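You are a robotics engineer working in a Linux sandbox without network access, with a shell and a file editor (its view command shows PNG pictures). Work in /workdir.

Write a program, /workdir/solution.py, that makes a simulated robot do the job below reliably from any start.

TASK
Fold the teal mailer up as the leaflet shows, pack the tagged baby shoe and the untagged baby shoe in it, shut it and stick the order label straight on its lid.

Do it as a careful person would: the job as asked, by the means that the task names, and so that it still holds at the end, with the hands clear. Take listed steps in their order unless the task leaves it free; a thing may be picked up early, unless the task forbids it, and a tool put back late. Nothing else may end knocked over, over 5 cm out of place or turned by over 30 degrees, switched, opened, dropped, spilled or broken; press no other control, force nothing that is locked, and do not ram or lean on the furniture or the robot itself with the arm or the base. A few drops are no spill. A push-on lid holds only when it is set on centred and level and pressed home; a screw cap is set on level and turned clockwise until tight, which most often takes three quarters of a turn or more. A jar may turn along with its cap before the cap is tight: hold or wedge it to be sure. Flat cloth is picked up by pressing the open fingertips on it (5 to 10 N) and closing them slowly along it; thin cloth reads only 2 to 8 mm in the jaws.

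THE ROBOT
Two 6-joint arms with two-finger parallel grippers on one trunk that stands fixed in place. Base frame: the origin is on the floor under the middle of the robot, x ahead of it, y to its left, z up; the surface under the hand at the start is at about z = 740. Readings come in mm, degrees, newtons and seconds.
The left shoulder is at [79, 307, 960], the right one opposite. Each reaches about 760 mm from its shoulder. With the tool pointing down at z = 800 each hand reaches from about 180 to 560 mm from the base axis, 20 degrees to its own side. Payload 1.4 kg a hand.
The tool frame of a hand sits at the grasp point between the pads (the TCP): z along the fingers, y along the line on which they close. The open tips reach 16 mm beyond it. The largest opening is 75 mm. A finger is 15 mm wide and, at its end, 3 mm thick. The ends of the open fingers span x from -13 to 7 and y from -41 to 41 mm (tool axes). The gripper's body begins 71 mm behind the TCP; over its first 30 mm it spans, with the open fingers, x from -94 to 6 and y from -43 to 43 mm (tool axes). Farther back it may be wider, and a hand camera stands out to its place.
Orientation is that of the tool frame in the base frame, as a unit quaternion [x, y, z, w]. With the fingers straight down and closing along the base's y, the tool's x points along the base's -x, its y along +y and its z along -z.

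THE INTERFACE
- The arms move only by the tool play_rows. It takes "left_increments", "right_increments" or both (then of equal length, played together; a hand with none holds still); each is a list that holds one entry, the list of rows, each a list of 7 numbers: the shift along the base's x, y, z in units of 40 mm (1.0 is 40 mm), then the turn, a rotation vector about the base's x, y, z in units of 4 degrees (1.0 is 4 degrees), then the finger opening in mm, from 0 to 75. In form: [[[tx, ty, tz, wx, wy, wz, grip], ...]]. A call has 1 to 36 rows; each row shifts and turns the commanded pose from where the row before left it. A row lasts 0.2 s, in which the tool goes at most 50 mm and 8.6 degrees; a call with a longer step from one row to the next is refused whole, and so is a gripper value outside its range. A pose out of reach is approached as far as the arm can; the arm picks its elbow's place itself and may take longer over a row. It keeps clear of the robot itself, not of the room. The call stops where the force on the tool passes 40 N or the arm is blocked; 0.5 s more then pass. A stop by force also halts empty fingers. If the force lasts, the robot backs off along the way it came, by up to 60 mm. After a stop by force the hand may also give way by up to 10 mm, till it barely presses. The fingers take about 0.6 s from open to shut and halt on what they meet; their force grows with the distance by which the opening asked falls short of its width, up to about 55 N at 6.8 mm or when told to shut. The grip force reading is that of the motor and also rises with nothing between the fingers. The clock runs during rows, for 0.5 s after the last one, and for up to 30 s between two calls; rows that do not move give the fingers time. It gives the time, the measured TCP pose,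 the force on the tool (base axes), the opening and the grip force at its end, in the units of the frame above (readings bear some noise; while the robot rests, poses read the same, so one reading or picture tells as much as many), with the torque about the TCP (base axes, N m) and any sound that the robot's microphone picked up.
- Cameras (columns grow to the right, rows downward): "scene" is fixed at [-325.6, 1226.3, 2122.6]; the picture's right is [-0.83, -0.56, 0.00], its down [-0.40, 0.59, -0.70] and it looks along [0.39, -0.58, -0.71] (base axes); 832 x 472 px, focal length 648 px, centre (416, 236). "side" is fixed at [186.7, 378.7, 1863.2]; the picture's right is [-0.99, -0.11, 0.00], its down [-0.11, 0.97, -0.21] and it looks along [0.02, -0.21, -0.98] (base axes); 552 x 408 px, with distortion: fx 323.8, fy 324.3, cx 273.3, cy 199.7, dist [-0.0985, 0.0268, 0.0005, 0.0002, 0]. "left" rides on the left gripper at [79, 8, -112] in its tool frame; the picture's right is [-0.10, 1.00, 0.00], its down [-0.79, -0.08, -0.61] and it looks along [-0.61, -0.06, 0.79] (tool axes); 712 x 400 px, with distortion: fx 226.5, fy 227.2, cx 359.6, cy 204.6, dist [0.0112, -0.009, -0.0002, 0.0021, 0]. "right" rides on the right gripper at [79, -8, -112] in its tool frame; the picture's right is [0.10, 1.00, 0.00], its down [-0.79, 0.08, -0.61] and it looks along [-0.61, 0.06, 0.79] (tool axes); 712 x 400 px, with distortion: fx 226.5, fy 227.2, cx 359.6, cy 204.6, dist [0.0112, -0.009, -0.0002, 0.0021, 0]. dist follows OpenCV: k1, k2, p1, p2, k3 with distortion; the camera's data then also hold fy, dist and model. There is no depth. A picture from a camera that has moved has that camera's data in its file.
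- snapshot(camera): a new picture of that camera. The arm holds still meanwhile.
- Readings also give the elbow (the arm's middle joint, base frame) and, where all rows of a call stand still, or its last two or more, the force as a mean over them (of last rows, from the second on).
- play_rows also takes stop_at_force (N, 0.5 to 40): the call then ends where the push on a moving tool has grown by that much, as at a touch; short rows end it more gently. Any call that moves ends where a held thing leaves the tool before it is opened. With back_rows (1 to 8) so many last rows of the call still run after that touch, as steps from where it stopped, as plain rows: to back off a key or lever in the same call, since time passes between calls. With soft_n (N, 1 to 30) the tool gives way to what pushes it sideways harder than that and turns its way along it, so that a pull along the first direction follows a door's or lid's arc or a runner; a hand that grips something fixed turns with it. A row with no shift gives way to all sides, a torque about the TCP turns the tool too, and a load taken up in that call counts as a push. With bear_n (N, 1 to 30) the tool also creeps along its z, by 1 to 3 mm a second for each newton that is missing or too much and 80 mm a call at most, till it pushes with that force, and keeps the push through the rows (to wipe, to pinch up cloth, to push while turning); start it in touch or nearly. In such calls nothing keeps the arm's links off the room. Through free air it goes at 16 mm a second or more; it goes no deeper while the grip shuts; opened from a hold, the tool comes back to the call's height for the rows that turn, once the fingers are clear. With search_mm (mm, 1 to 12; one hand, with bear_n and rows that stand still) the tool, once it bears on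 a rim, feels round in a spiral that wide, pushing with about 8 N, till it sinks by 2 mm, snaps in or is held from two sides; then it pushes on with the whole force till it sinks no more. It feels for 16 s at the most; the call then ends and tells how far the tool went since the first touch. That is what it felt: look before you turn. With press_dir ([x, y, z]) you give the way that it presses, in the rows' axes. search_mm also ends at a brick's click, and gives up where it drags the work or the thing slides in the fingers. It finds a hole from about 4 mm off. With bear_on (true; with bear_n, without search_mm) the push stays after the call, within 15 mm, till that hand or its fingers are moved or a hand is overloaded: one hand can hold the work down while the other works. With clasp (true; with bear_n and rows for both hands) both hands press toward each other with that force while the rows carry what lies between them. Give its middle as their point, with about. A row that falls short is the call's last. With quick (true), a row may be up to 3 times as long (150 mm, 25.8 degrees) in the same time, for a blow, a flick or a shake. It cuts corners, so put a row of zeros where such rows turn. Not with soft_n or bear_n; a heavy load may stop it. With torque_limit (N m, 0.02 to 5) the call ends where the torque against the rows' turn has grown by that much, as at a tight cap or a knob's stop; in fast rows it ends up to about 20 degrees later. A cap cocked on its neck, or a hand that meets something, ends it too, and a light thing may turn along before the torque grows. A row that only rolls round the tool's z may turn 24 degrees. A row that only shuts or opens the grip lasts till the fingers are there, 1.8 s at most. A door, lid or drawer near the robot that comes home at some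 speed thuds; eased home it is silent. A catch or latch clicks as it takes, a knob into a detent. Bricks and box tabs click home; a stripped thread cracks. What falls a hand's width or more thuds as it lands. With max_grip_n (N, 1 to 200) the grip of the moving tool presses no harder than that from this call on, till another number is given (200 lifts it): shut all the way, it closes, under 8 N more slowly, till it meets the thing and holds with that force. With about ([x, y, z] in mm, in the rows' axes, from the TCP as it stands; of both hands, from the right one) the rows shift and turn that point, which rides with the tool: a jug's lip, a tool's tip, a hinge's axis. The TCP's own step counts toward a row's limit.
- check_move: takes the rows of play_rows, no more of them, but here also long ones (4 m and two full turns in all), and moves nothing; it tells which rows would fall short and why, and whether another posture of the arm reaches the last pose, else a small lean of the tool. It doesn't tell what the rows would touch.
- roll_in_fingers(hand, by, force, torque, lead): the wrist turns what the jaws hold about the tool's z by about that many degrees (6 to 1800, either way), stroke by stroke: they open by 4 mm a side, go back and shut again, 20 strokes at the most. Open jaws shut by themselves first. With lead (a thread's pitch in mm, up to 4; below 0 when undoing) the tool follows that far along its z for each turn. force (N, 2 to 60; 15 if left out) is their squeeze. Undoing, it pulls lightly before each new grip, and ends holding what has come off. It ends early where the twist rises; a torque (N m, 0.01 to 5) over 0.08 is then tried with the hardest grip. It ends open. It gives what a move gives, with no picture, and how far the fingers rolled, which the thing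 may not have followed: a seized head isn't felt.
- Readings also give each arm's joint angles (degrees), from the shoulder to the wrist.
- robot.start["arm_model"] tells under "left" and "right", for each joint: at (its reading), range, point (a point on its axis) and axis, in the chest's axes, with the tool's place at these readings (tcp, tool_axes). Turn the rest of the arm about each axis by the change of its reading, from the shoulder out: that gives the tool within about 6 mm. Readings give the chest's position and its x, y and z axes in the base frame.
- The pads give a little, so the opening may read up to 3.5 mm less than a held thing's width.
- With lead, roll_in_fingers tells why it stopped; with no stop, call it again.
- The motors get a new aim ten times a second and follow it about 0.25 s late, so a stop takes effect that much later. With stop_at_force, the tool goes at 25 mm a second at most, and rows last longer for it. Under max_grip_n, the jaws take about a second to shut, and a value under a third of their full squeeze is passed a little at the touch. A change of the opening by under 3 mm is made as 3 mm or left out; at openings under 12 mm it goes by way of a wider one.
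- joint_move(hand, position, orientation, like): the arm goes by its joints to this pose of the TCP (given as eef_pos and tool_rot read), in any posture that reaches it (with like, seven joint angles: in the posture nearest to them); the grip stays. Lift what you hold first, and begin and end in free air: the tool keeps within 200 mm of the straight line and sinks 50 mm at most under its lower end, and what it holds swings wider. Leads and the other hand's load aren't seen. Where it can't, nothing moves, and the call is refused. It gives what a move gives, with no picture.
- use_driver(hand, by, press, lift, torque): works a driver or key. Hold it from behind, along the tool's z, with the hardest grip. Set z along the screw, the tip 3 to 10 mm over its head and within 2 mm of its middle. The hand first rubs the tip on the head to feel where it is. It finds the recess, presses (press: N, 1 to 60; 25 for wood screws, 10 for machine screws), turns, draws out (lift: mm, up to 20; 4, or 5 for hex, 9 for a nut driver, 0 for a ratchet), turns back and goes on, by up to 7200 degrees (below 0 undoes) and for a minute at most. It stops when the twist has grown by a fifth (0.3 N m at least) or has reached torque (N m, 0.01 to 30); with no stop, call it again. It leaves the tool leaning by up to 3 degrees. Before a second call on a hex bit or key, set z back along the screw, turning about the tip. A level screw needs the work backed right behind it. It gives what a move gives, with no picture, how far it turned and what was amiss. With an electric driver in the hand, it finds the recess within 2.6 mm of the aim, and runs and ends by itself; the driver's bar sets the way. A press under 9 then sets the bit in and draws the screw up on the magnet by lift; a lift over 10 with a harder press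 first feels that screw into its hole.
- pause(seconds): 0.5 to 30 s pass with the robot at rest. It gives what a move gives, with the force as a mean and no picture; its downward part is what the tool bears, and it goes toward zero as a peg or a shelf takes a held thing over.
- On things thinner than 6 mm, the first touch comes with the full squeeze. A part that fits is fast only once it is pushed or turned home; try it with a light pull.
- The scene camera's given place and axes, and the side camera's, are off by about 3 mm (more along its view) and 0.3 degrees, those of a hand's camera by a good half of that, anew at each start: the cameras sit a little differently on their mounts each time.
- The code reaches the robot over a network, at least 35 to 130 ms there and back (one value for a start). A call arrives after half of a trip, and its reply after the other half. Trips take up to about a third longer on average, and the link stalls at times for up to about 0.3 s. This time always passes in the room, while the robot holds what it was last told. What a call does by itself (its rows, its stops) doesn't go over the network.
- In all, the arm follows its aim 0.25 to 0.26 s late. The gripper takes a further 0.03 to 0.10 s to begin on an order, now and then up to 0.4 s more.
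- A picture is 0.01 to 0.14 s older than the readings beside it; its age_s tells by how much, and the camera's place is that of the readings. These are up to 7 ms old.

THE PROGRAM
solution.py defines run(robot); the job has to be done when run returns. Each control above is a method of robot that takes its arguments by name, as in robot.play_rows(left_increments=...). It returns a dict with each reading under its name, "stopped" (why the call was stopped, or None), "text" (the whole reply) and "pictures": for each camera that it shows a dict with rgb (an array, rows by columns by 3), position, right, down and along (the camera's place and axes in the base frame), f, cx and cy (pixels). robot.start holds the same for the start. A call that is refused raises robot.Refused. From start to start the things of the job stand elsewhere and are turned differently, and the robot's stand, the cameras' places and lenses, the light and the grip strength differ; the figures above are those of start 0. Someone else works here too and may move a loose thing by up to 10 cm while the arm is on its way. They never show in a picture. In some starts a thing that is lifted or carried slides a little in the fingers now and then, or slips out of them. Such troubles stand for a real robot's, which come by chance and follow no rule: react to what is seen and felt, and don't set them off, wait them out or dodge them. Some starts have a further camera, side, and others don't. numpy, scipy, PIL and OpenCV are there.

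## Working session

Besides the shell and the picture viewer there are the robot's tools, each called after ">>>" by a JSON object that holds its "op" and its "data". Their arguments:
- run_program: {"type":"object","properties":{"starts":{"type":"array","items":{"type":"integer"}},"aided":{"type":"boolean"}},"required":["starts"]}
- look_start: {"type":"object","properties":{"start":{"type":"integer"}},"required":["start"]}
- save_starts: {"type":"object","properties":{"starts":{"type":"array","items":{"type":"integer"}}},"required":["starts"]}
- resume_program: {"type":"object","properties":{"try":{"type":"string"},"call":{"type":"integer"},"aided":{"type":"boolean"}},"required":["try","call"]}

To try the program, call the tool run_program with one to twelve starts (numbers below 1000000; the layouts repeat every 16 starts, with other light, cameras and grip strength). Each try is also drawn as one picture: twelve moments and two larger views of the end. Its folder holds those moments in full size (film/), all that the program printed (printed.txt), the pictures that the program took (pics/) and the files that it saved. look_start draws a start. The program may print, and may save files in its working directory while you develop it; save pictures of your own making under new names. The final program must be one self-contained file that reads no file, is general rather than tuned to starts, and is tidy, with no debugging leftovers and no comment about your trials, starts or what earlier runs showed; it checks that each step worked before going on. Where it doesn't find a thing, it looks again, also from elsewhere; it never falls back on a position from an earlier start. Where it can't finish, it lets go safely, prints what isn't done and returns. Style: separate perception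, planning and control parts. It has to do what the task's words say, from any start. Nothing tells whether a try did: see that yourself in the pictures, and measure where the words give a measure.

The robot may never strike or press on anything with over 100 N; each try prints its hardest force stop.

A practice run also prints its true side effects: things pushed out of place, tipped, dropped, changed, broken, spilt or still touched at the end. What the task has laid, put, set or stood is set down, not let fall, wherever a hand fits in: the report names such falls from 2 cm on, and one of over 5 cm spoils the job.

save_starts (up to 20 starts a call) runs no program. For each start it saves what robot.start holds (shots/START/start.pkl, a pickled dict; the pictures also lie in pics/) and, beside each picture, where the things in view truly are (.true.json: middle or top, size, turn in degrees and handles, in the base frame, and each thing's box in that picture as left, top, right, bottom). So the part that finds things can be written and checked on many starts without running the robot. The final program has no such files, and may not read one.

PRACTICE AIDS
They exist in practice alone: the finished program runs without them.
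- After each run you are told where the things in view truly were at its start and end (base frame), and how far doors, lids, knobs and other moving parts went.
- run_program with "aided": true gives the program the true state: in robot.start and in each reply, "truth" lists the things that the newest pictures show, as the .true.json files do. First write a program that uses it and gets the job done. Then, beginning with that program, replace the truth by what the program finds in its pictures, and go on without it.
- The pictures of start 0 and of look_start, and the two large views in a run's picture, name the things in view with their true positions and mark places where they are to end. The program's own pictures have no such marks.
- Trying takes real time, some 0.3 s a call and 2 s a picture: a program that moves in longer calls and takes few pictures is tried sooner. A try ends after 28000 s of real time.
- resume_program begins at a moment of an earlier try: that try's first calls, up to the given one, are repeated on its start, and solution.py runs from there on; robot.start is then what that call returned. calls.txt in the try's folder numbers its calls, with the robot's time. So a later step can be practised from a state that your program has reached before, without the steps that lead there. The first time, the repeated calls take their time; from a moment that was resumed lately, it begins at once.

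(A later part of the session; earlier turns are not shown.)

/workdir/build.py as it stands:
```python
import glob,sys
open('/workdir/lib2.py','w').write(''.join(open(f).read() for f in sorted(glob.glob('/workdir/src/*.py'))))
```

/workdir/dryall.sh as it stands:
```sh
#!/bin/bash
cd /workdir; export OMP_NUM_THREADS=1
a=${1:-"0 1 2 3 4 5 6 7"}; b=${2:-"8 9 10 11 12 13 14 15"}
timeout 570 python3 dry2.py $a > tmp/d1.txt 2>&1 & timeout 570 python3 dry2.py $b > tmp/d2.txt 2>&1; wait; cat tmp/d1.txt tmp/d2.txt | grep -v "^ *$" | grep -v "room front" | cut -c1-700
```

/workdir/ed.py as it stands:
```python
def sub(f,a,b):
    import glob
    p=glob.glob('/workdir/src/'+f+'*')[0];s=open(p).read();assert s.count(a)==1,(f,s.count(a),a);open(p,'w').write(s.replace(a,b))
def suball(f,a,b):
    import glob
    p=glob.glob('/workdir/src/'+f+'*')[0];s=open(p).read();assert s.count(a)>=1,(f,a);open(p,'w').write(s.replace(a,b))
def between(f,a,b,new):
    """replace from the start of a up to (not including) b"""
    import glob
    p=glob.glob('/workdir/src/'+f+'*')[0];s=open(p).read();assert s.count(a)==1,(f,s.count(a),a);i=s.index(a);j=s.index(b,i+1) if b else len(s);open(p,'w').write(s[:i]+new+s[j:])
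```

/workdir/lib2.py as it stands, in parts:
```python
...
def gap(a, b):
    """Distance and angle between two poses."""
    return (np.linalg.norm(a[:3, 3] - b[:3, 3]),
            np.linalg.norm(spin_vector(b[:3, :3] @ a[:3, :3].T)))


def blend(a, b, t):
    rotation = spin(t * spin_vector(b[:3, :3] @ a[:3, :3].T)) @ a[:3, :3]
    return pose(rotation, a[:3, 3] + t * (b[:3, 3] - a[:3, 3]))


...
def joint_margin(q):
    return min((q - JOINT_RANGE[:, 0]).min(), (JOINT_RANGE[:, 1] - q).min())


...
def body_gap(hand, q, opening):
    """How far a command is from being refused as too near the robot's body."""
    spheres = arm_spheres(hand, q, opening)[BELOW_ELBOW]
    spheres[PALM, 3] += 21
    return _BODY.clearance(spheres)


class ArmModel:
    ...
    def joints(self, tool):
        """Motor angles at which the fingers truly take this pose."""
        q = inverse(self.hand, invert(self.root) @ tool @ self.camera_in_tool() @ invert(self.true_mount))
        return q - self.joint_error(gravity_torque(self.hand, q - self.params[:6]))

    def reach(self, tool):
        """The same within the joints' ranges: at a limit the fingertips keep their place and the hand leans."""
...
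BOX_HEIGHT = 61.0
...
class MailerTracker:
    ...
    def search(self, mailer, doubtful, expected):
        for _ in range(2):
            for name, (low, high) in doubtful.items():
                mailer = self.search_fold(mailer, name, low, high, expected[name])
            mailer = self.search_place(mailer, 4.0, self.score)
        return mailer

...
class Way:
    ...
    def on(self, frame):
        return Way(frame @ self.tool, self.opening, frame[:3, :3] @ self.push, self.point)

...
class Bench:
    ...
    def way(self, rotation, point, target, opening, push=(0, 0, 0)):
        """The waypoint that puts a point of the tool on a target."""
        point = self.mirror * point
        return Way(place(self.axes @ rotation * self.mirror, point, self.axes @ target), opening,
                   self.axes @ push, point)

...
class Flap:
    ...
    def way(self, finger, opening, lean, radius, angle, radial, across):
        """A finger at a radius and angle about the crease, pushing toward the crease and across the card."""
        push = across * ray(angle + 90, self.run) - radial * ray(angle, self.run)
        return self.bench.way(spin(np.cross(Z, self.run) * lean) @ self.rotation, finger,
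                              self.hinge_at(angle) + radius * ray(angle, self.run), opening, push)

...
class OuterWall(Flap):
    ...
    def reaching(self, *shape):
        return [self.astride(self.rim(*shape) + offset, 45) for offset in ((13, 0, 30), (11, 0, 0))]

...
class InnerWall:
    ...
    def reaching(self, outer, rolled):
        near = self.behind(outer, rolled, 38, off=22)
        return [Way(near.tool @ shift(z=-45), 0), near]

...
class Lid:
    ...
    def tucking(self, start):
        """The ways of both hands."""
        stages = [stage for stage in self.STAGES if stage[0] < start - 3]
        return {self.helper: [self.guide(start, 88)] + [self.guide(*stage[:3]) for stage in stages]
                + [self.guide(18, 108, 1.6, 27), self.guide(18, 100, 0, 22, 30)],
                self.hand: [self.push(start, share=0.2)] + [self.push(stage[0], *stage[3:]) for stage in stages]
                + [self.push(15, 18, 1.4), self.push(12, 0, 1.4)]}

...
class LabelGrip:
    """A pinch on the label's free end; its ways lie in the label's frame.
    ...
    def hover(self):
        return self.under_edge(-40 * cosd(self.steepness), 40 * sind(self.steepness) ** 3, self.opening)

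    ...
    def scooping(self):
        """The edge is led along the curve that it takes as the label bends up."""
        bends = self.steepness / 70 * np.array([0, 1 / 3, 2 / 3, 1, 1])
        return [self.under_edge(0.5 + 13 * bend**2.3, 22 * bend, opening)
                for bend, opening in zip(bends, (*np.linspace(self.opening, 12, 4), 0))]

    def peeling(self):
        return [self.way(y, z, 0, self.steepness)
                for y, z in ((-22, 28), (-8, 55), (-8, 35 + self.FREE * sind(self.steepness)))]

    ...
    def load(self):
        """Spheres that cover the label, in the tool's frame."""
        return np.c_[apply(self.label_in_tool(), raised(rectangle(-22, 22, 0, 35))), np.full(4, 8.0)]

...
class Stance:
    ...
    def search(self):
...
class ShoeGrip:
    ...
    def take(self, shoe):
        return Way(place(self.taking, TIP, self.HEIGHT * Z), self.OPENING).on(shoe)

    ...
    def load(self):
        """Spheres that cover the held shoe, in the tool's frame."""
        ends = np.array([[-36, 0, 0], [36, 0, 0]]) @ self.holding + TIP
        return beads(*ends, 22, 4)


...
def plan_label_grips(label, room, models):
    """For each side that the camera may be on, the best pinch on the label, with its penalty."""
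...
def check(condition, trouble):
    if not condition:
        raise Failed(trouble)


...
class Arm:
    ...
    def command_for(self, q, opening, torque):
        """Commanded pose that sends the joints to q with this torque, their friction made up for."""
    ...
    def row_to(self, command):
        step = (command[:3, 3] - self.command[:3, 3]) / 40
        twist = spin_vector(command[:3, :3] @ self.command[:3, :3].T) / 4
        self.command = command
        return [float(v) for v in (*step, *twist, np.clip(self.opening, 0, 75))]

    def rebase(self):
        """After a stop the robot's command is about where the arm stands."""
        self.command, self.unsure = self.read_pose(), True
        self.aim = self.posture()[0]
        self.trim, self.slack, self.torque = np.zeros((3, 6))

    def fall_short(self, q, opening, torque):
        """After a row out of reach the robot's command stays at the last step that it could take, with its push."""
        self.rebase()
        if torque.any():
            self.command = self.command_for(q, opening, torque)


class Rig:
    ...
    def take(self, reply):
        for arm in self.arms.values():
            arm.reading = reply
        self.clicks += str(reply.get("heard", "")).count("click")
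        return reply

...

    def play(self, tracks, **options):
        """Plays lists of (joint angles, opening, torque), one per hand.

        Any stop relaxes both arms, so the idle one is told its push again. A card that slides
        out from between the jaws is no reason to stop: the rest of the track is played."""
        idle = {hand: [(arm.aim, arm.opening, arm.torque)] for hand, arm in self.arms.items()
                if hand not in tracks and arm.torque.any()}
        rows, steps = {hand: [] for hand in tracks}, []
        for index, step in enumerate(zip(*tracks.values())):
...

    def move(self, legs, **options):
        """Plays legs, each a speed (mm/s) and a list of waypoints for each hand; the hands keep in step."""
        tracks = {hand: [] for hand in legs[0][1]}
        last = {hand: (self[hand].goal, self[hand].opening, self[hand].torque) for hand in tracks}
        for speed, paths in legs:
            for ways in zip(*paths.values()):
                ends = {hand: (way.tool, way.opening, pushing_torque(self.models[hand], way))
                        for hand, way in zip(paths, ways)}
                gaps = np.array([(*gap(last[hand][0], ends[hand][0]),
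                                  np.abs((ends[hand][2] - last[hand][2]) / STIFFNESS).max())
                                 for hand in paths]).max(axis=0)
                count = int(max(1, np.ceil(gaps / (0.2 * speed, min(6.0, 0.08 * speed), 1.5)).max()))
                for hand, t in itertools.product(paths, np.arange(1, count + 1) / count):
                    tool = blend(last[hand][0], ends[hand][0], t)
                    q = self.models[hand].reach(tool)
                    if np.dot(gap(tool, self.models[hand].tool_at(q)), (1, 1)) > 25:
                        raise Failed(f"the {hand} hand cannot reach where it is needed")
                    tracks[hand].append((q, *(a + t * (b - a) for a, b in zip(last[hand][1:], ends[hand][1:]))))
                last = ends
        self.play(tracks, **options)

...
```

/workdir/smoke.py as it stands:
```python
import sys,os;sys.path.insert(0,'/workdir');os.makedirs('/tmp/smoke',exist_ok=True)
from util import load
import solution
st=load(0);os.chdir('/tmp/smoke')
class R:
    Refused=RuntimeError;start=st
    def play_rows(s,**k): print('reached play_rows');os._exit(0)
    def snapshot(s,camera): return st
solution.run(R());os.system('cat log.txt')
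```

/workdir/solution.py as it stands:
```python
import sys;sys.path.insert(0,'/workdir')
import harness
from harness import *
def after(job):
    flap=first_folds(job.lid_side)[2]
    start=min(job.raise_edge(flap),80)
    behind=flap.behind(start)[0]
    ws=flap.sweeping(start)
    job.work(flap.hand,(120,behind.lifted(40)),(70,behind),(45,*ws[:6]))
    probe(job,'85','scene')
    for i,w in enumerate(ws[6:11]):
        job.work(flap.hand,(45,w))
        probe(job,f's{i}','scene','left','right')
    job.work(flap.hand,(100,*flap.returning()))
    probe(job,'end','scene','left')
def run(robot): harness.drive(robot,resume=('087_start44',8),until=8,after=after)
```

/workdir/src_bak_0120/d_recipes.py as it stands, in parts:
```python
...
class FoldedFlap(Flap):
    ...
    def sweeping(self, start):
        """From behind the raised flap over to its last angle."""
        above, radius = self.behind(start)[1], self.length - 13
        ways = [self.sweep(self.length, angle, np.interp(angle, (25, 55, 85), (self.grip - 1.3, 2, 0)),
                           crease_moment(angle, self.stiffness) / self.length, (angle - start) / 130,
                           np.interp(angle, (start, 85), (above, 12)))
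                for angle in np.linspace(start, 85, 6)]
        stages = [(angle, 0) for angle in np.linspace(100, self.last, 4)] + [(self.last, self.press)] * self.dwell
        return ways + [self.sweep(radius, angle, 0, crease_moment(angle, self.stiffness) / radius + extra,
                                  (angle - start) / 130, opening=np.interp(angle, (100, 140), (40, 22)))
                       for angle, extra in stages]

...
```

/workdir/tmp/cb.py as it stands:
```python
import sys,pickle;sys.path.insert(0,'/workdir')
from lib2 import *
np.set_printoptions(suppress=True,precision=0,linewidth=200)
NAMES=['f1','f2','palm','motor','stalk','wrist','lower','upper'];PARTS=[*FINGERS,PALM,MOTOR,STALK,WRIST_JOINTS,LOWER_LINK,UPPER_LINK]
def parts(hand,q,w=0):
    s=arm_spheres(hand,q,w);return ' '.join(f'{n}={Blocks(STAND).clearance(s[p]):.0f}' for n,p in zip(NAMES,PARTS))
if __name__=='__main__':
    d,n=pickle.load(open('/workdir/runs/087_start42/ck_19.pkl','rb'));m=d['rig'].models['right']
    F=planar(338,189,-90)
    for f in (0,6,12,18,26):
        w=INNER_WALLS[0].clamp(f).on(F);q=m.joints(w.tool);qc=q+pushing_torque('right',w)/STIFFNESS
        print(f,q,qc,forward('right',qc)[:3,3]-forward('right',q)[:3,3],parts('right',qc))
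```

```bash
cd /workdir && grep -h "stances" runs/087_start32/log.txt runs/086_start16/log.txt | cut -c1-200; grep "take the label" tmp/d1.txt | grep -o "take the label.*" | cut -c1-500; python3 - <<'EOF'
import sys;sys.path.insert(0,'/workdir/tmp')
from st import *
d=load('087_start32',26);g=d['label_grip'];print('old',g.skew,g.camera_side,g.steepness)
m=d['rig'].models['right'];L=d['room'].label
def show(g): print([round(body_gap('right',m.joints(w.on(L).tool),w.opening)) for w in (g.hover(),g.reaching(),*g.scooping(),*g.peeling())],[round(joint_margin(m.joints(w.on(L).tool))) for w in (g.hover(),g.reaching(),g.peeling()[-1])])
show(g)
for c,g in plan_label_grips(L,d['room'],d['rig'].models): print(round(c),g.skew,g.camera_side,g.steepness);show(g)
EOF
awk 'length>120' lib2.py
```

```text
  stances (360,30,0)=1 left None
  stances (360,30,0)=1 (460,55,-88)=0 (475,-155,-97)=11 (420,100,-90)=0 (410,85,-90)=1 left None
  stances (360,30,0)=1 (460,55,-88)=0 (475,-155,-97)=11 (420,100,-90)=0 (410,85,-90)=1 (390,0,-90)=0 left ('right', -8, 1)
take the label:pick_label2799 trunkr=0; take the label:pick_label2801 trunkr=2; take the label:pick_label2802 trunkr=2; take the label:pick_label2804 trunkr=5
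old -8 1 75
[10, -5, 3, -1, 0, 3, -3, 5, 34, 81] [37, 33, 26]
241 -16 1 75
[10, -3, 4, 0, 0, 4, -1, 6, 34, 78] [38, 39, 21]
748 8 -1 75
[2, -20, -12, -17, -17, -12, -17, -5, 26, 76] [2, 3, 5]
        for angle, extra in [(angle, 0) for angle in np.linspace(100, self.last, 4)] + [(self.last, self.press)] * self.dwell:
    """The hand pinches an ear from above and twists it inward; its wall leans out a little, so the ear clears the base."""
        return [Press(self.bench, attitude(24, 0, 90), (EAR_X + 0.7, y), force, BOX_HEIGHT) for y, force in ((-5, 15), (-28, 22))]
    grips = [min((LabelGrip(hand, skew, side, steepness) for skew in range(-32, 33, 8) for steepness in range(35, 76, 10)),
        self.rig.move([(40, {who: [way.on(self.mailer.frame) for way in ways] for who, ways in lid.tucking(ajar).items()})])
```

```bash
cd /workdir && cat > tmp/e8.py <<'EOF'
import sys;sys.path.insert(0,'/workdir')
from ed import *
between('e_','    def play(self, tracks, **options):','    def move(','''    def rows_for(self, tracks):
        """Each hand's rows for its track, and for each row the number of the step that it belongs to."""
        rows, steps = {hand: [] for hand in tracks}, []
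        for index, step in enumerate(zip(*tracks.values())):
            legs = {hand: (self[hand].command, self[hand].command_for(*aim)) for hand, aim in zip(tracks, step)}
            count = int(np.ceil((np.array([gap(*leg) for leg in legs.values()]) / (49.0, 8.5)).max() + 1e-9))
            for hand, leg in legs.items():
                rows[hand] += [self[hand].row_to(blend(*leg, (i + 1) / count)) for i in range(count)]
            steps += [index] * count
        return rows, steps

    def play(self, tracks, **options):
        """Plays lists of (joint angles, opening, torque), one per hand.

        A card that slides out from between the jaws, or a row that falls a little short, is no reason
        to give up: the rest is played. Any stop relaxes both arms, so the idle one is told its push again."""
        idle = {hand: [(arm.aim, arm.opening, arm.torque)] for hand, arm in self.arms.items()
                if hand not in tracks and arm.torque.any()}
        rows, steps = self.rows_for(tracks)
        first, missed = 0, 0.0
        while first < len(steps):
            batch = {hand + "_increments": [rows[hand][first:first + 36]] for hand in rows}
            reply = self.take(self.robot.play_rows(**batch, **options))
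            if reply["stopped"]:
                for arm in self.arms.values():
                    arm.rebase()
                slid = re.search(r"row (\\d+).*held thing", reply["stopped"])
                check(slid, f"a move was stopped ({reply['stopped']})")
                self.play(idle)
                done = steps[min(first + int(slid[1]), len(steps) - 1)]
                return self.play({hand: track[done:] for hand, track in tracks.items()}, **options)
            short = re.search(r"out of reach.*?row (\\d+)(?:.*?short by ([\\d.]+) mm and ([\\d.]+))?", reply["text"])
            first += int(short[1]) if short else 36
            if short:
                missed += 1 + float(short[2] or 99) + 1.5 * float(short[3] or 0)
                for hand, track in tracks.items():
                    self[hand].unsure = True
                    if missed > 12:
                        self[hand].fall_short(*track[steps[max(0, first - 2)]])
                check(missed <= 12, "a pose was out of reach")

''')
sub('d_rec','''        for angle, extra in [(angle, 0) for angle in np.linspace(100, self.last, 4)] + [(self.last, self.press)] * self.dwell:
''','''        stages = [(angle, 0) for angle in np.linspace(100, self.last, 4)] + [(self.last, self.press)] * self.dwell
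        for angle, extra in stages:
''')
sub('d_rec','''twists it inward; its wall leans out a little, so the ear clears the base."""''','''twists it inward; its wall leans out, so that it clears the base."""''')
sub('d_rec','''force, BOX_HEIGHT) for y, force in ((-5, 15), (-28, 22))]''','''force, BOX_HEIGHT)
                for y, force in ((-5, 15), (-28, 22))]''')
sub('d_rou','''    grips = [min((LabelGrip(hand, skew, side, steepness) for skew in range(-32, 33, 8) for steepness in range(35, 76, 10)),
                 key=cost) for side in (1, -1)]''','''    grips = [min((LabelGrip(hand, skew, side, steepness) for skew in range(-32, 33, 8)
                  for steepness in range(35, 76, 10)), key=cost) for side in (1, -1)]''')
sub('f_','''        self.rig.move([(40, {who: [way.on(self.mailer.frame) for way in ways] for who, ways in lid.tucking(ajar).items()})])''','''        self.rig.move([(40, {who: [way.on(self.mailer.frame) for way in ways]
                             for who, ways in lid.tucking(ajar).items()})])''')
EOF
python3 tmp/e8.py && python3 build.py && grep -h "out of reach" runs/087_start4[25]/calls.txt | head -3 | cut -c1-500; python3 - <<'EOF'
import re
t="right hand out of reach, approached as far as the arm can: row 7 (row 7: the arm would meet the robot's body; short by 14.0 mm and 2.0 degrees)"
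print(re.search(r"out of reach.*?row (\d+)(?:.*?short by ([\d.]+) mm and ([\d.]+))?", t).groups())
EOF
UNTIL="first lid" ./dryall.sh "4" "1" | cut -c1-200; cp lib2.py solution.py; python3 -u smoke.py
```

```text
('7', '14.0', '2.0')
LAYOUT 4
   STANCE(375,0,0)=0 slide(375,0,-0)[(50,268),(112,-90)] left None
   sim 154 calls 42 shots 31 cpu 8 []
LAYOUT 1
   STANCE(410,-15,0)=1 slide(399,131,139)[(112,-90),(-102,195)] slide(403,83,93)[(112,-90),(-177,0)] slide(406,34,46)[(177,0),(-112,-90)] slide(410,-15,0)[(102,195),(115,0)] left None
   sim 200 calls 54 shots 43 cpu 17 ['lay the blank ready:8']
reached play_rows
```

>>> {"op": "run_program", "data": {"starts": [54,55,59,63,58,61,60,62,48,57,52,50]}}

```text
start 54: the program ran to its end; ended at 869 s after 410 calls; force stops 0; side effects: none; picture: runs/090_start54/film.png
truly, at the start (base frame, mm): teal mailer middle [483.0, 19.0, 741.0], turned 179.0 degrees; tagged baby shoe middle [423.0, 213.0, 761.0], turned -116.0 degrees; teal mailer inside top [483.0, 15.0, 742.0], turned 179.0 degrees; untagged baby shoe middle [612.0, 318.0, 761.0], turned -127.0 degrees; order label middle [549.0, -369.0, 815.0], turned -115.0 degrees; teal mailer right front ear middle [373.0, 110.0, 741.0], turned to -0.0 degrees (shut 90.0, open 0.0); teal mailer right inner wall middle [306.0, 21.0, 741.0], turned to 0.0 degrees (shut 90.0, open 0.0); teal mailer front wall middle [484.0, 110.0, 741.0], turned to 0.0 degrees (shut 90.0, open 0.0); teal mailer right back ear middle [371.0, -69.0, 741.0], turned to 0.0 degrees (shut 90.0, open 0.0); teal mailer right wall top middle [337.0, 21.0, 741.0], turned to 0.0 degrees (shut 90.0, open 0.0); teal mailer right outer wall middle [368.0, 20.0, 741.0],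 turned to -0.0 degrees (shut 90.0, open 0.0); teal mailer right lid wing middle [382.0, -163.0, 741.0], turned to 0.0 degrees (shut 90.0, open 0.0); teal mailer back wall middle [482.0, -72.0, 741.0], turned to -0.0 degrees (shut 90.0, open 0.0); teal mailer left front ear middle [595.0, 108.0, 741.0], turned to -0.0 degrees (shut 90.0, open 0.0); teal mailer lid middle [481.0, -161.0, 741.0], turned to 0.0 degrees (shut 90.0, open 0.0); teal mailer left outer wall middle [598.0, 18.0, 741.0], turned to 0.0 degrees (shut 90.0, open 0.0)
truly, at the end (base frame, mm): teal mailer middle [393.0, -16.0, 741.0], turned -88.0 degrees; tagged baby shoe middle [412.0, -23.0, 763.0], turned 92.0 degrees; teal mailer inside top [397.0, -15.0, 742.0], turned -88.0 degrees; untagged baby shoe middle [365.0, -29.0, 763.0], turned 89.0 degrees; order label middle [392.0, -38.0, 798.0], turned -88.0 degrees; teal mailer right wall top middle [395.0, -99.0, 799.0], turned to 87.7 degrees (shut 90.0, open 0.0); teal mailer right front ear middle [361.0, -100.0, 769.0], turned to 89.5 degrees (shut 90.0, open 0.0); teal mailer right outer wall middle [395.0, -102.0, 770.0], turned to 89.5 degrees (shut 90.0, open 0.0); label feeder middle [585.0, -386.0, 777.0], turned -115.0 degrees; teal mailer right lid wing middle [393.0, -93.0, 775.0], turned to 89.5 degrees (shut 90.0, open 0.0); teal mailer right inner wall middle [395.0, -96.0, 771.0], turned to 91.6 degrees (shut 90.0, open 0.0); teal mailer left wall top middle [390.0, 68.0, 799.0], turned to 88.1 degrees (shut 90.0, open 0.0); teal mailer left front ear middle [356.0, 67.0, 769.0], turned to 89.5 degrees (shut 90.0, open 0.0); teal mailer right back ear middle [429.0, -98.0, 768.0], turned to 89.6 degrees (shut 90.0, open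 0.0); teal mailer left outer wall middle [390.0, 70.0, 770.0], turned to 89.6 degrees (shut 90.0, open 0.0); teal mailer left inner wall middle [390.0, 65.0, 771.0], turned to 91.3 degrees (shut 90.0, open 0.0)
truly, parts that move: teal mailer right front ear turns from 90 (shut) to 0 (open) degrees: -0 at the start, -2.4 to 127.3 on the way, 89.5 at the end; teal mailer right inner wall turns from 90 (shut) to 0 (open) degrees: 0 at the start, -1.6 to 103.1 on the way, 91.6 at the end; teal mailer front wall turns from 90 (shut) to 0 (open) degrees: 0 at the start, 0 to 91.3 on the way, 89.2 at the end; teal mailer right back ear turns from 90 (shut) to 0 (open) degrees: 0 at the start, -5.6 to 127.9 on the way, 89.6 at the end; teal mailer right wall top turns from 90 (shut) to 0 (open) degrees: 0 at the start, -0.6 to 103.2 on the way, 87.7 at the end; teal mailer right outer wall turns from 90 (shut) to 0 (open) degrees: -0 at the start, -6.6 to 90.4 on the way, 89.5 at the end; teal mailer right lid wing turns from 90 (shut) to 0 (open) degrees: 0 at the start, 0 to 121.1 on the way, 89.5 at the end; teal mailer back wall turns from 90 (shut) to 0 (open) degrees: -0 at the start, -0.1 to 91.3 on the way, 91.2 at the end
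The mailer is folded, packed, shut and labelled.

start 55: the program ran to its end; ended at 928 s after 431 calls; force stops 0; side effects: none; picture: runs/090_start55/film.png
truly, at the start (base frame, mm): teal mailer middle [508.0, 173.0, 741.0], turned -170.0 degrees; tagged baby shoe middle [437.0, 336.0, 761.0], turned 142.0 degrees; teal mailer inside top [509.0, 169.0, 742.0], turned -170.0 degrees; untagged baby shoe middle [400.0, 472.0, 761.0], turned 12.0 degrees; order label middle [469.0, -362.0, 815.0], turned -78.0 degrees; teal mailer right lid wing middle [442.0, -24.0, 741.0], turned to 0.0 degrees (shut 90.0, open 0.0); teal mailer right back ear middle [414.0, 66.0, 741.0], turned to 0.0 degrees (shut 90.0, open 0.0); teal mailer right front ear middle [383.0, 242.0, 741.0], turned to -0.0 degrees (shut 90.0, open 0.0); teal mailer right inner wall middle [333.0, 143.0, 741.0], turned to 0.0 degrees (shut 90.0, open 0.0); teal mailer right wall top middle [364.0, 148.0, 741.0], turned to 0.0 degrees (shut 90.0, open 0.0); teal mailer right outer wall middle [395.0, 153.0, 741.0], turned to 0.0 degrees (shut 90.0, open 0.0); teal mailer front wall middle [492.0, 263.0, 741.0], turned to 0.0 degrees (shut 90.0, open 0.0); teal mailer lid middle [539.0, -5.0, 741.0], turned to 0.0 degrees (shut 90.0, open 0.0); teal mailer back wall middle [524.0, 84.0, 741.0], turned to -0.0 degrees (shut 90.0, open 0.0); teal mailer tuck flap middle [554.0, -90.0, 741.0], turned to -0.0 degrees (shut 90.0, open 0.0); teal mailer left front ear middle [602.0, 281.0, 741.0], turned to -0.0 degrees (shut 90.0, open 0.0)
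truly, at the end (base frame, mm): teal mailer middle [418.0, 2.0, 741.0], turned -68.0 degrees; tagged baby shoe middle [394.0, -17.0, 763.0], turned 111.0 degrees; teal mailer inside top [422.0, 3.0, 742.0], turned -68.0 degrees; order label middle [423.0, -14.0, 798.0], turned -68.0 degrees; label feeder middle [508.0, -353.0, 777.0], turned -78.0 degrees; teal mailer left wall top middle [387.0, 79.0, 799.0], turned to 87.9 degrees (shut 90.0, open 0.0); teal mailer left outer wall middle [386.0, 81.0, 770.0], turned to 89.6 degrees (shut 90.0, open 0.0); teal mailer left back ear middle [418.0, 92.0, 768.0], turned to 89.6 degrees (shut 90.0, open 0.0); teal mailer left inner wall middle [388.0, 77.0, 771.0], turned to 91.6 degrees (shut 90.0, open 0.0); teal mailer left lid wing middle [388.0, 72.0, 775.0], turned to 93.8 degrees (shut 90.0, open 0.0); teal mailer left front ear middle [354.0, 66.0, 769.0], turned to 89.5 degrees (shut 90.0, open 0.0); teal mailer right front ear middle [418.0, -89.0, 769.0], turned to 89.5 degrees (shut 90.0, open 0.0); teal mailer right wall top middle [450.0, -76.0, 799.0], turned to 87.8 degrees (shut 90.0, open 0.0); teal mailer right outer wall middle [451.0, -78.0, 770.0], turned to 89.5 degrees (shut 90.0, open 0.0); teal mailer right lid wing middle [446.0, -71.0, 775.0], turned to 89.0 degrees (shut 90.0, open 0.0); teal mailer right inner wall middle [449.0, -73.0, 771.0], turned to 91.5 degrees (shut 90.0, open 0.0)
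truly, parts that move: teal mailer right lid wing turns from 90 (shut) to 0 (open) degrees: 0 at the start, 0 to 116.3 on the way, 89 at the end; teal mailer right back ear turns from 90 (shut) to 0 (open) degrees: 0 at the start, -5.4 to 127.8 on the way, 89.6 at the end; teal mailer right front ear turns from 90 (shut) to 0 (open) degrees: -0 at the start, -2.8 to 126.8 on the way, 89.5 at the end; teal mailer right inner wall turns from 90 (shut) to 0 (open) degrees: 0 at the start, -0.9 to 107.7 on the way, 91.5 at the end; teal mailer right wall top turns from 90 (shut) to 0 (open) degrees: 0 at the start, -2.5 to 103.1 on the way, 87.8 at the end; teal mailer right outer wall turns from 90 (shut) to 0 (open) degrees: 0 at the start, -5.3 to 90.4 on the way, 89.5 at the end; teal mailer front wall turns from 90 (shut) to 0 (open) degrees: 0 at the start, 0 to 91.3 on the way, 89.3 at the end; teal mailer lid turns from 90 (shut) to 0 (open) degrees: 0 at the start, -63.3 to 90.9 on the way, 90.7 at the end
The mailer is folded, packed, shut and labelled.

start 59: the program ran to its end; ended at 918 s after 428 calls; force stops 0; side effects: none; picture: runs/090_start59/film.png
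truly, at the start (base frame, mm): teal mailer middle [422.0, -5.0, 741.0], turned -56.0 degrees; tagged baby shoe middle [578.0, 219.0, 762.0], turned 176.0 degrees; teal mailer inside top [426.0, -2.0, 742.0], turned -56.0 degrees; untagged baby shoe middle [450.0, 302.0, 761.0], turned -72.0 degrees; order label middle [397.0, -433.0, 815.0], turned -67.0 degrees; teal mailer front wall middle [347.0, -55.0, 741.0], turned to 0.0 degrees (shut 90.0, open 0.0); teal mailer right front ear middle [410.0, -147.0, 741.0], turned to -0.0 degrees (shut 90.0, open 0.0); teal mailer left front ear middle [286.0, 37.0, 741.0], turned to 0.0 degrees (shut 90.0, open 0.0); teal mailer right outer wall middle [487.0, -100.0, 741.0], turned to -0.0 degrees (shut 90.0, open 0.0); teal mailer right wall top middle [504.0, -126.0, 741.0], turned to -0.0 degrees (shut 90.0, open 0.0); teal mailer right inner wall middle [522.0, -151.0, 741.0], turned to -0.0 degrees (shut 90.0, open 0.0); teal mailer left outer wall middle [358.0, 91.0, 741.0], turned to 0.0 degrees (shut 90.0, open 0.0); label feeder middle [435.0, -417.0, 777.0], turned -67.0 degrees; teal mailer left wall top middle [341.0, 117.0, 741.0], turned to -0.0 degrees (shut 90.0, open 0.0); teal mailer right back ear middle [559.0, -46.0, 741.0], turned to -0.0 degrees (shut 90.0, open 0.0); teal mailer back wall middle [498.0, 46.0, 741.0], turned to -0.0 degrees (shut 90.0, open 0.0)
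truly, at the end (base frame, mm): teal mailer middle [438.0, 7.0, 741.0], turned -68.0 degrees; tagged baby shoe middle [411.0, -8.0, 763.0], turned 108.0 degrees; teal mailer inside top [442.0, 9.0, 742.0], turned -68.0 degrees; untagged baby shoe middle [459.0, 21.0, 763.0], turned -56.0 degrees; order label middle [440.0, -8.0, 798.0], turned -68.0 degrees; label feeder middle [435.0, -417.0, 777.0], turned -67.0 degrees; teal mailer left wall top middle [407.0, 85.0, 799.0], turned to 89.4 degrees (shut 90.0, open 0.0); teal mailer left outer wall middle [406.0, 87.0, 770.0], turned to 89.6 degrees (shut 90.0, open 0.0); teal mailer left inner wall middle [408.0, 82.0, 771.0], turned to 90.1 degrees (shut 90.0, open 0.0); teal mailer left front ear middle [375.0, 72.0, 769.0], turned to 89.5 degrees (shut 90.0, open 0.0); teal mailer left back ear middle [438.0, 97.0, 768.0], turned to 89.6 degrees (shut 90.0, open 0.0); teal mailer left lid wing middle [407.0, 79.0, 775.0], turned to 89.6 degrees (shut 90.0, open 0.0); teal mailer right wall top middle [469.0, -71.0, 799.0], turned to 88.4 degrees (shut 90.0, open 0.0); teal mailer right outer wall middle [470.0, -73.0, 770.0], turned to 89.5 degrees (shut 90.0, open 0.0); teal mailer right lid wing middle [465.0, -64.0, 775.0], turned to 93.7 degrees (shut 90.0, open 0.0); teal mailer right inner wall middle [468.0, -68.0, 771.0], turned to 90.9 degrees (shut 90.0, open 0.0)
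truly, parts that move: teal mailer front wall turns from 90 (shut) to 0 (open) degrees: 0 at the start, 0 to 91.3 on the way, 89.3 at the end; teal mailer right front ear turns from 90 (shut) to 0 (open) degrees: -0 at the start, -3.4 to 127.6 on the way, 89.5 at the end; teal mailer left front ear turns from 90 (shut) to 0 (open) degrees: 0 at the start, -3.4 to 128 on the way, 89.5 at the end; teal mailer right outer wall turns from 90 (shut) to 0 (open) degrees: -0 at the start, -7.2 to 90.4 on the way, 89.5 at the end; teal mailer right wall top turns from 90 (shut) to 0 (open) degrees: -0 at the start, -3.6 to 103 on the way, 88.4 at the end; teal mailer right inner wall turns from 90 (shut) to 0 (open) degrees: -0 at the start, -2.1 to 109.2 on the way, 90.9 at the end; teal mailer left outer wall turns from 90 (shut) to 0 (open) degrees: 0 at the start, -6.5 to 90.4 on the way, 89.6 at the end; teal mailer left wall top turns from 90 (shut) to 0 (open) degrees: -0 at the start, -0.6 to 102.7 on the way, 89.4 at the end
Trouble trying to pack the second shoe: the mailer was not where it had been.
The mailer is folded, packed, shut and labelled.

start 63: the program ran to its end; ended at 876 s after 418 calls; force stops 0; side effects: none; picture: runs/090_start63/film.png
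truly, at the start (base frame, mm): teal mailer middle [379.0, -45.0, 741.0], turned -99.0 degrees; tagged baby shoe middle [395.0, 259.0, 761.0], turned 162.0 degrees; teal mailer inside top [382.0, -46.0, 742.0], turned -99.0 degrees; untagged baby shoe middle [421.0, 422.0, 761.0], turned 55.0 degrees; order label middle [431.0, -416.0, 815.0], turned -56.0 degrees; teal mailer left front ear middle [308.0, 79.0, 741.0], turned to -0.0 degrees (shut 90.0, open 0.0); teal mailer left inner wall middle [407.0, 130.0, 741.0], turned to 0.0 degrees (shut 90.0, open 0.0); teal mailer left wall top middle [402.0, 99.0, 741.0], turned to 0.0 degrees (shut 90.0, open 0.0); teal mailer left outer wall middle [397.0, 68.0, 741.0], turned to 0.0 degrees (shut 90.0, open 0.0); teal mailer right front ear middle [272.0, -140.0, 741.0], turned to -0.0 degrees (shut 90.0, open 0.0); teal mailer right outer wall middle [360.0, -159.0, 741.0], turned to 0.0 degrees (shut 90.0, open 0.0); teal mailer right wall top middle [355.0, -190.0, 741.0], turned to 0.0 degrees (shut 90.0, open 0.0); teal mailer right inner wall middle [350.0, -220.0, 741.0], turned to 0.0 degrees (shut 90.0, open 0.0); teal mailer front wall middle [289.0, -31.0, 741.0], turned to 0.0 degrees (shut 90.0, open 0.0); teal mailer left back ear middle [485.0, 50.0, 741.0], turned to 0.0 degrees (shut 90.0, open 0.0); teal mailer right back ear middle [449.0, -169.0, 741.0], turned to 0.0 degrees (shut 90.0, open 0.0)
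truly, at the end (base frame, mm): teal mailer middle [434.0, -7.0, 741.0], turned -69.0 degrees; tagged baby shoe middle [455.0, -10.0, 763.0], turned 110.0 degrees; teal mailer inside top [438.0, -5.0, 742.0], turned -69.0 degrees; untagged baby shoe middle [413.0, -27.0, 763.0], turned -68.0 degrees; order label middle [437.0, -21.0, 798.0], turned -70.0 degrees; label feeder middle [464.0, -394.0, 777.0], turned -56.0 degrees; teal mailer left wall top middle [405.0, 72.0, 799.0], turned to 89.3 degrees (shut 90.0, open 0.0); teal mailer right front ear middle [431.0, -97.0, 769.0], turned to 89.5 degrees (shut 90.0, open 0.0); teal mailer left outer wall middle [404.0, 74.0, 770.0], turned to 89.6 degrees (shut 90.0, open 0.0); teal mailer left back ear middle [437.0, 84.0, 768.0], turned to 89.6 degrees (shut 90.0, open 0.0); teal mailer left inner wall middle [406.0, 69.0, 771.0], turned to 90.1 degrees (shut 90.0, open 0.0); teal mailer right wall top middle [464.0, -85.0, 799.0], turned to 87.6 degrees (shut 90.0, open 0.0); teal mailer left front ear middle [372.0, 59.0, 769.0], turned to 89.5 degrees (shut 90.0, open 0.0); teal mailer left lid wing middle [406.0, 64.0, 775.0], turned to 93.5 degrees (shut 90.0, open 0.0); teal mailer right outer wall middle [464.0, -87.0, 770.0], turned to 89.5 degrees (shut 90.0, open 0.0); teal mailer right inner wall middle [463.0, -82.0, 771.0], turned to 91.7 degrees (shut 90.0, open 0.0)
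truly, parts that move: teal mailer left front ear turns from 90 (shut) to 0 (open) degrees: -0 at the start, -0.4 to 127.5 on the way, 89.5 at the end; teal mailer left inner wall turns from 90 (shut) to 0 (open) degrees: 0 at the start, -0.9 to 105 on the way, 90.1 at the end; teal mailer left wall top turns from 90 (shut) to 0 (open) degrees: 0 at the start, -0.5 to 102.3 on the way, 89.3 at the end; teal mailer left outer wall turns from 90 (shut) to 0 (open) degrees: 0 at the start, -6.5 to 90.4 on the way, 89.6 at the end; teal mailer right front ear turns from 90 (shut) to 0 (open) degrees: -0 at the start, -0.4 to 127 on the way, 89.5 at the end; teal mailer right outer wall turns from 90 (shut) to 0 (open) degrees: 0 at the start, -6.2 to 90.4 on the way, 89.5 at the end; teal mailer right wall top turns from 90 (shut) to 0 (open) degrees: 0 at the start, -0.7 to 102.2 on the way, 87.6 at the end; teal mailer right inner wall turns from 90 (shut) to 0 (open) degrees: 0 at the start, -1.2 to 106.5 on the way, 91.7 at the end
The mailer is folded, packed, shut and labelled.

start 58: the program ran to its end; ended at 990 s after 452 calls; force stops 0; side effects: none; picture: runs/090_start58/film.png
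truly, at the start (base frame, mm): teal mailer middle [299.0, 138.0, 741.0], turned -88.0 degrees; tagged baby shoe middle [383.0, 406.0, 761.0], turned 150.0 degrees; teal mailer inside top [303.0, 138.0, 742.0], turned -88.0 degrees; untagged baby shoe middle [241.0, 445.0, 761.0], turned -88.0 degrees; order label middle [451.0, -165.0, 815.0], turned -117.0 degrees; teal mailer right outer wall middle [303.0, 23.0, 741.0], turned to 0.0 degrees (shut 90.0, open 0.0); teal mailer right wall top middle [305.0, -8.0, 741.0], turned to 0.0 degrees (shut 90.0, open 0.0); teal mailer right front ear middle [214.0, 24.0, 741.0], turned to -0.0 degrees (shut 90.0, open 0.0); teal mailer right inner wall middle [306.0, -39.0, 741.0], turned to 0.0 degrees (shut 90.0, open 0.0); teal mailer right back ear middle [393.0, 30.0, 741.0], turned to 0.0 degrees (shut 90.0, open 0.0); teal mailer front wall middle [209.0, 134.0, 741.0], turned to 0.0 degrees (shut 90.0, open 0.0); teal mailer left inner wall middle [293.0, 315.0, 741.0], turned to 0.0 degrees (shut 90.0, open 0.0); teal mailer back wall middle [390.0, 141.0, 741.0], turned to -0.0 degrees (shut 90.0, open 0.0); teal mailer left wall top middle [294.0, 284.0, 741.0], turned to 0.0 degrees (shut 90.0, open 0.0); teal mailer left outer wall middle [295.0, 253.0, 741.0], turned to 0.0 degrees (shut 90.0, open 0.0); teal mailer right lid wing middle [486.0, 45.0, 741.0], turned to 0.0 degrees (shut 90.0, open 0.0)
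truly, at the end (base frame, mm): teal mailer middle [402.0, 40.0, 741.0], turned -88.0 degrees; tagged baby shoe middle [421.0, 31.0, 763.0], turned 88.0 degrees; teal mailer inside top [406.0, 40.0, 742.0], turned -88.0 degrees; untagged baby shoe middle [376.0, 31.0, 763.0], turned 95.0 degrees; order label middle [401.0, 14.0, 798.0], turned -87.0 degrees; teal mailer left wall top middle [398.0, 123.0, 799.0], turned to 87.8 degrees (shut 90.0, open 0.0); teal mailer left front ear middle [364.0, 122.0, 769.0], turned to 89.5 degrees (shut 90.0, open 0.0); label feeder middle [487.0, -184.0, 777.0], turned -117.0 degrees; teal mailer left outer wall middle [398.0, 126.0, 770.0], turned to 89.6 degrees (shut 90.0, open 0.0); teal mailer left lid wing middle [397.0, 117.0, 775.0], turned to 89.0 degrees (shut 90.0, open 0.0); teal mailer left inner wall middle [399.0, 121.0, 771.0], turned to 91.7 degrees (shut 90.0, open 0.0); teal mailer left back ear middle [432.0, 125.0, 768.0], turned to 89.6 degrees (shut 90.0, open 0.0); teal mailer right wall top middle [405.0, -44.0, 799.0], turned to 88.2 degrees (shut 90.0, open 0.0); teal mailer lid middle [402.0, 40.0, 797.0], turned to 90.6 degrees (shut 90.0, open 0.0); teal mailer front wall middle [339.0, 37.0, 770.0], turned to 89.2 degrees (shut 90.0, open 0.0); teal mailer right front ear middle [370.0, -45.0, 769.0], turned to 89.5 degrees (shut 90.0, open 0.0)
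truly, parts that move: teal mailer right outer wall turns from 90 (shut) to 0 (open) degrees: 0 at the start, -6.1 to 90.4 on the way, 89.6 at the end; teal mailer right wall top turns from 90 (shut) to 0 (open) degrees: 0 at the start, -1.5 to 102.9 on the way, 88.2 at the end; teal mailer right front ear turns from 90 (shut) to 0 (open) degrees: -0 at the start, -3.3 to 128.1 on the way, 89.5 at the end; teal mailer right inner wall turns from 90 (shut) to 0 (open) degrees: 0 at the start, -2 to 106.7 on the way, 91.1 at the end; teal mailer right back ear turns from 90 (shut) to 0 (open) degrees: 0 at the start, -5.7 to 125.5 on the way, 89.6 at the end; teal mailer front wall turns from 90 (shut) to 0 (open) degrees: 0 at the start, 0 to 91.7 on the way, 89.2 at the end; teal mailer left inner wall turns from 90 (shut) to 0 (open) degrees: 0 at the start, -0.8 to 109.8 on the way, 91.7 at the end; teal mailer back wall turns from 90 (shut) to 0 (open) degrees: -0 at the start, -0.1 to 91.3 on the way, 91.2 at the end
The mailer is folded, packed, shut and labelled.

start 61: the program ran to its end; ended at 1144 s after 552 calls; force stops 0; side effects: none; picture: runs/090_start61/film.png
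truly, at the start (base frame, mm): teal mailer middle [394.0, 202.0, 741.0], turned -177.0 degrees; tagged baby shoe middle [619.0, 363.0, 761.0], turned -1.0 degrees; teal mailer inside top [395.0, 198.0, 742.0], turned -177.0 degrees; untagged baby shoe middle [416.0, 485.0, 761.0], turned -101.0 degrees; order label middle [423.0, -174.0, 815.0], turned -67.0 degrees; teal mailer right lid wing middle [306.0, 13.0, 741.0], turned to 0.0 degrees (shut 90.0, open 0.0); teal mailer right front ear middle [278.0, 285.0, 741.0], turned to -0.0 degrees (shut 90.0, open 0.0); teal mailer right back ear middle [289.0, 106.0, 741.0], turned to 0.0 degrees (shut 90.0, open 0.0); teal mailer front wall middle [389.0, 292.0, 741.0], turned to 0.0 degrees (shut 90.0, open 0.0); teal mailer lid middle [405.0, 21.0, 741.0], turned to 0.0 degrees (shut 90.0, open 0.0); teal mailer right outer wall middle [280.0, 195.0, 741.0], turned to -0.0 degrees (shut 90.0, open 0.0); teal mailer right wall top middle [248.0, 193.0, 741.0], turned to 0.0 degrees (shut 90.0, open 0.0); teal mailer right inner wall middle [218.0, 192.0, 741.0], turned to 0.0 degrees (shut 90.0, open 0.0); teal mailer tuck flap middle [410.0, -65.0, 741.0], turned to -0.0 degrees (shut 90.0, open 0.0); teal mailer back wall middle [400.0, 111.0, 741.0], turned to -0.0 degrees (shut 90.0, open 0.0); label feeder middle [460.0, -158.0, 777.0], turned -67.0 degrees
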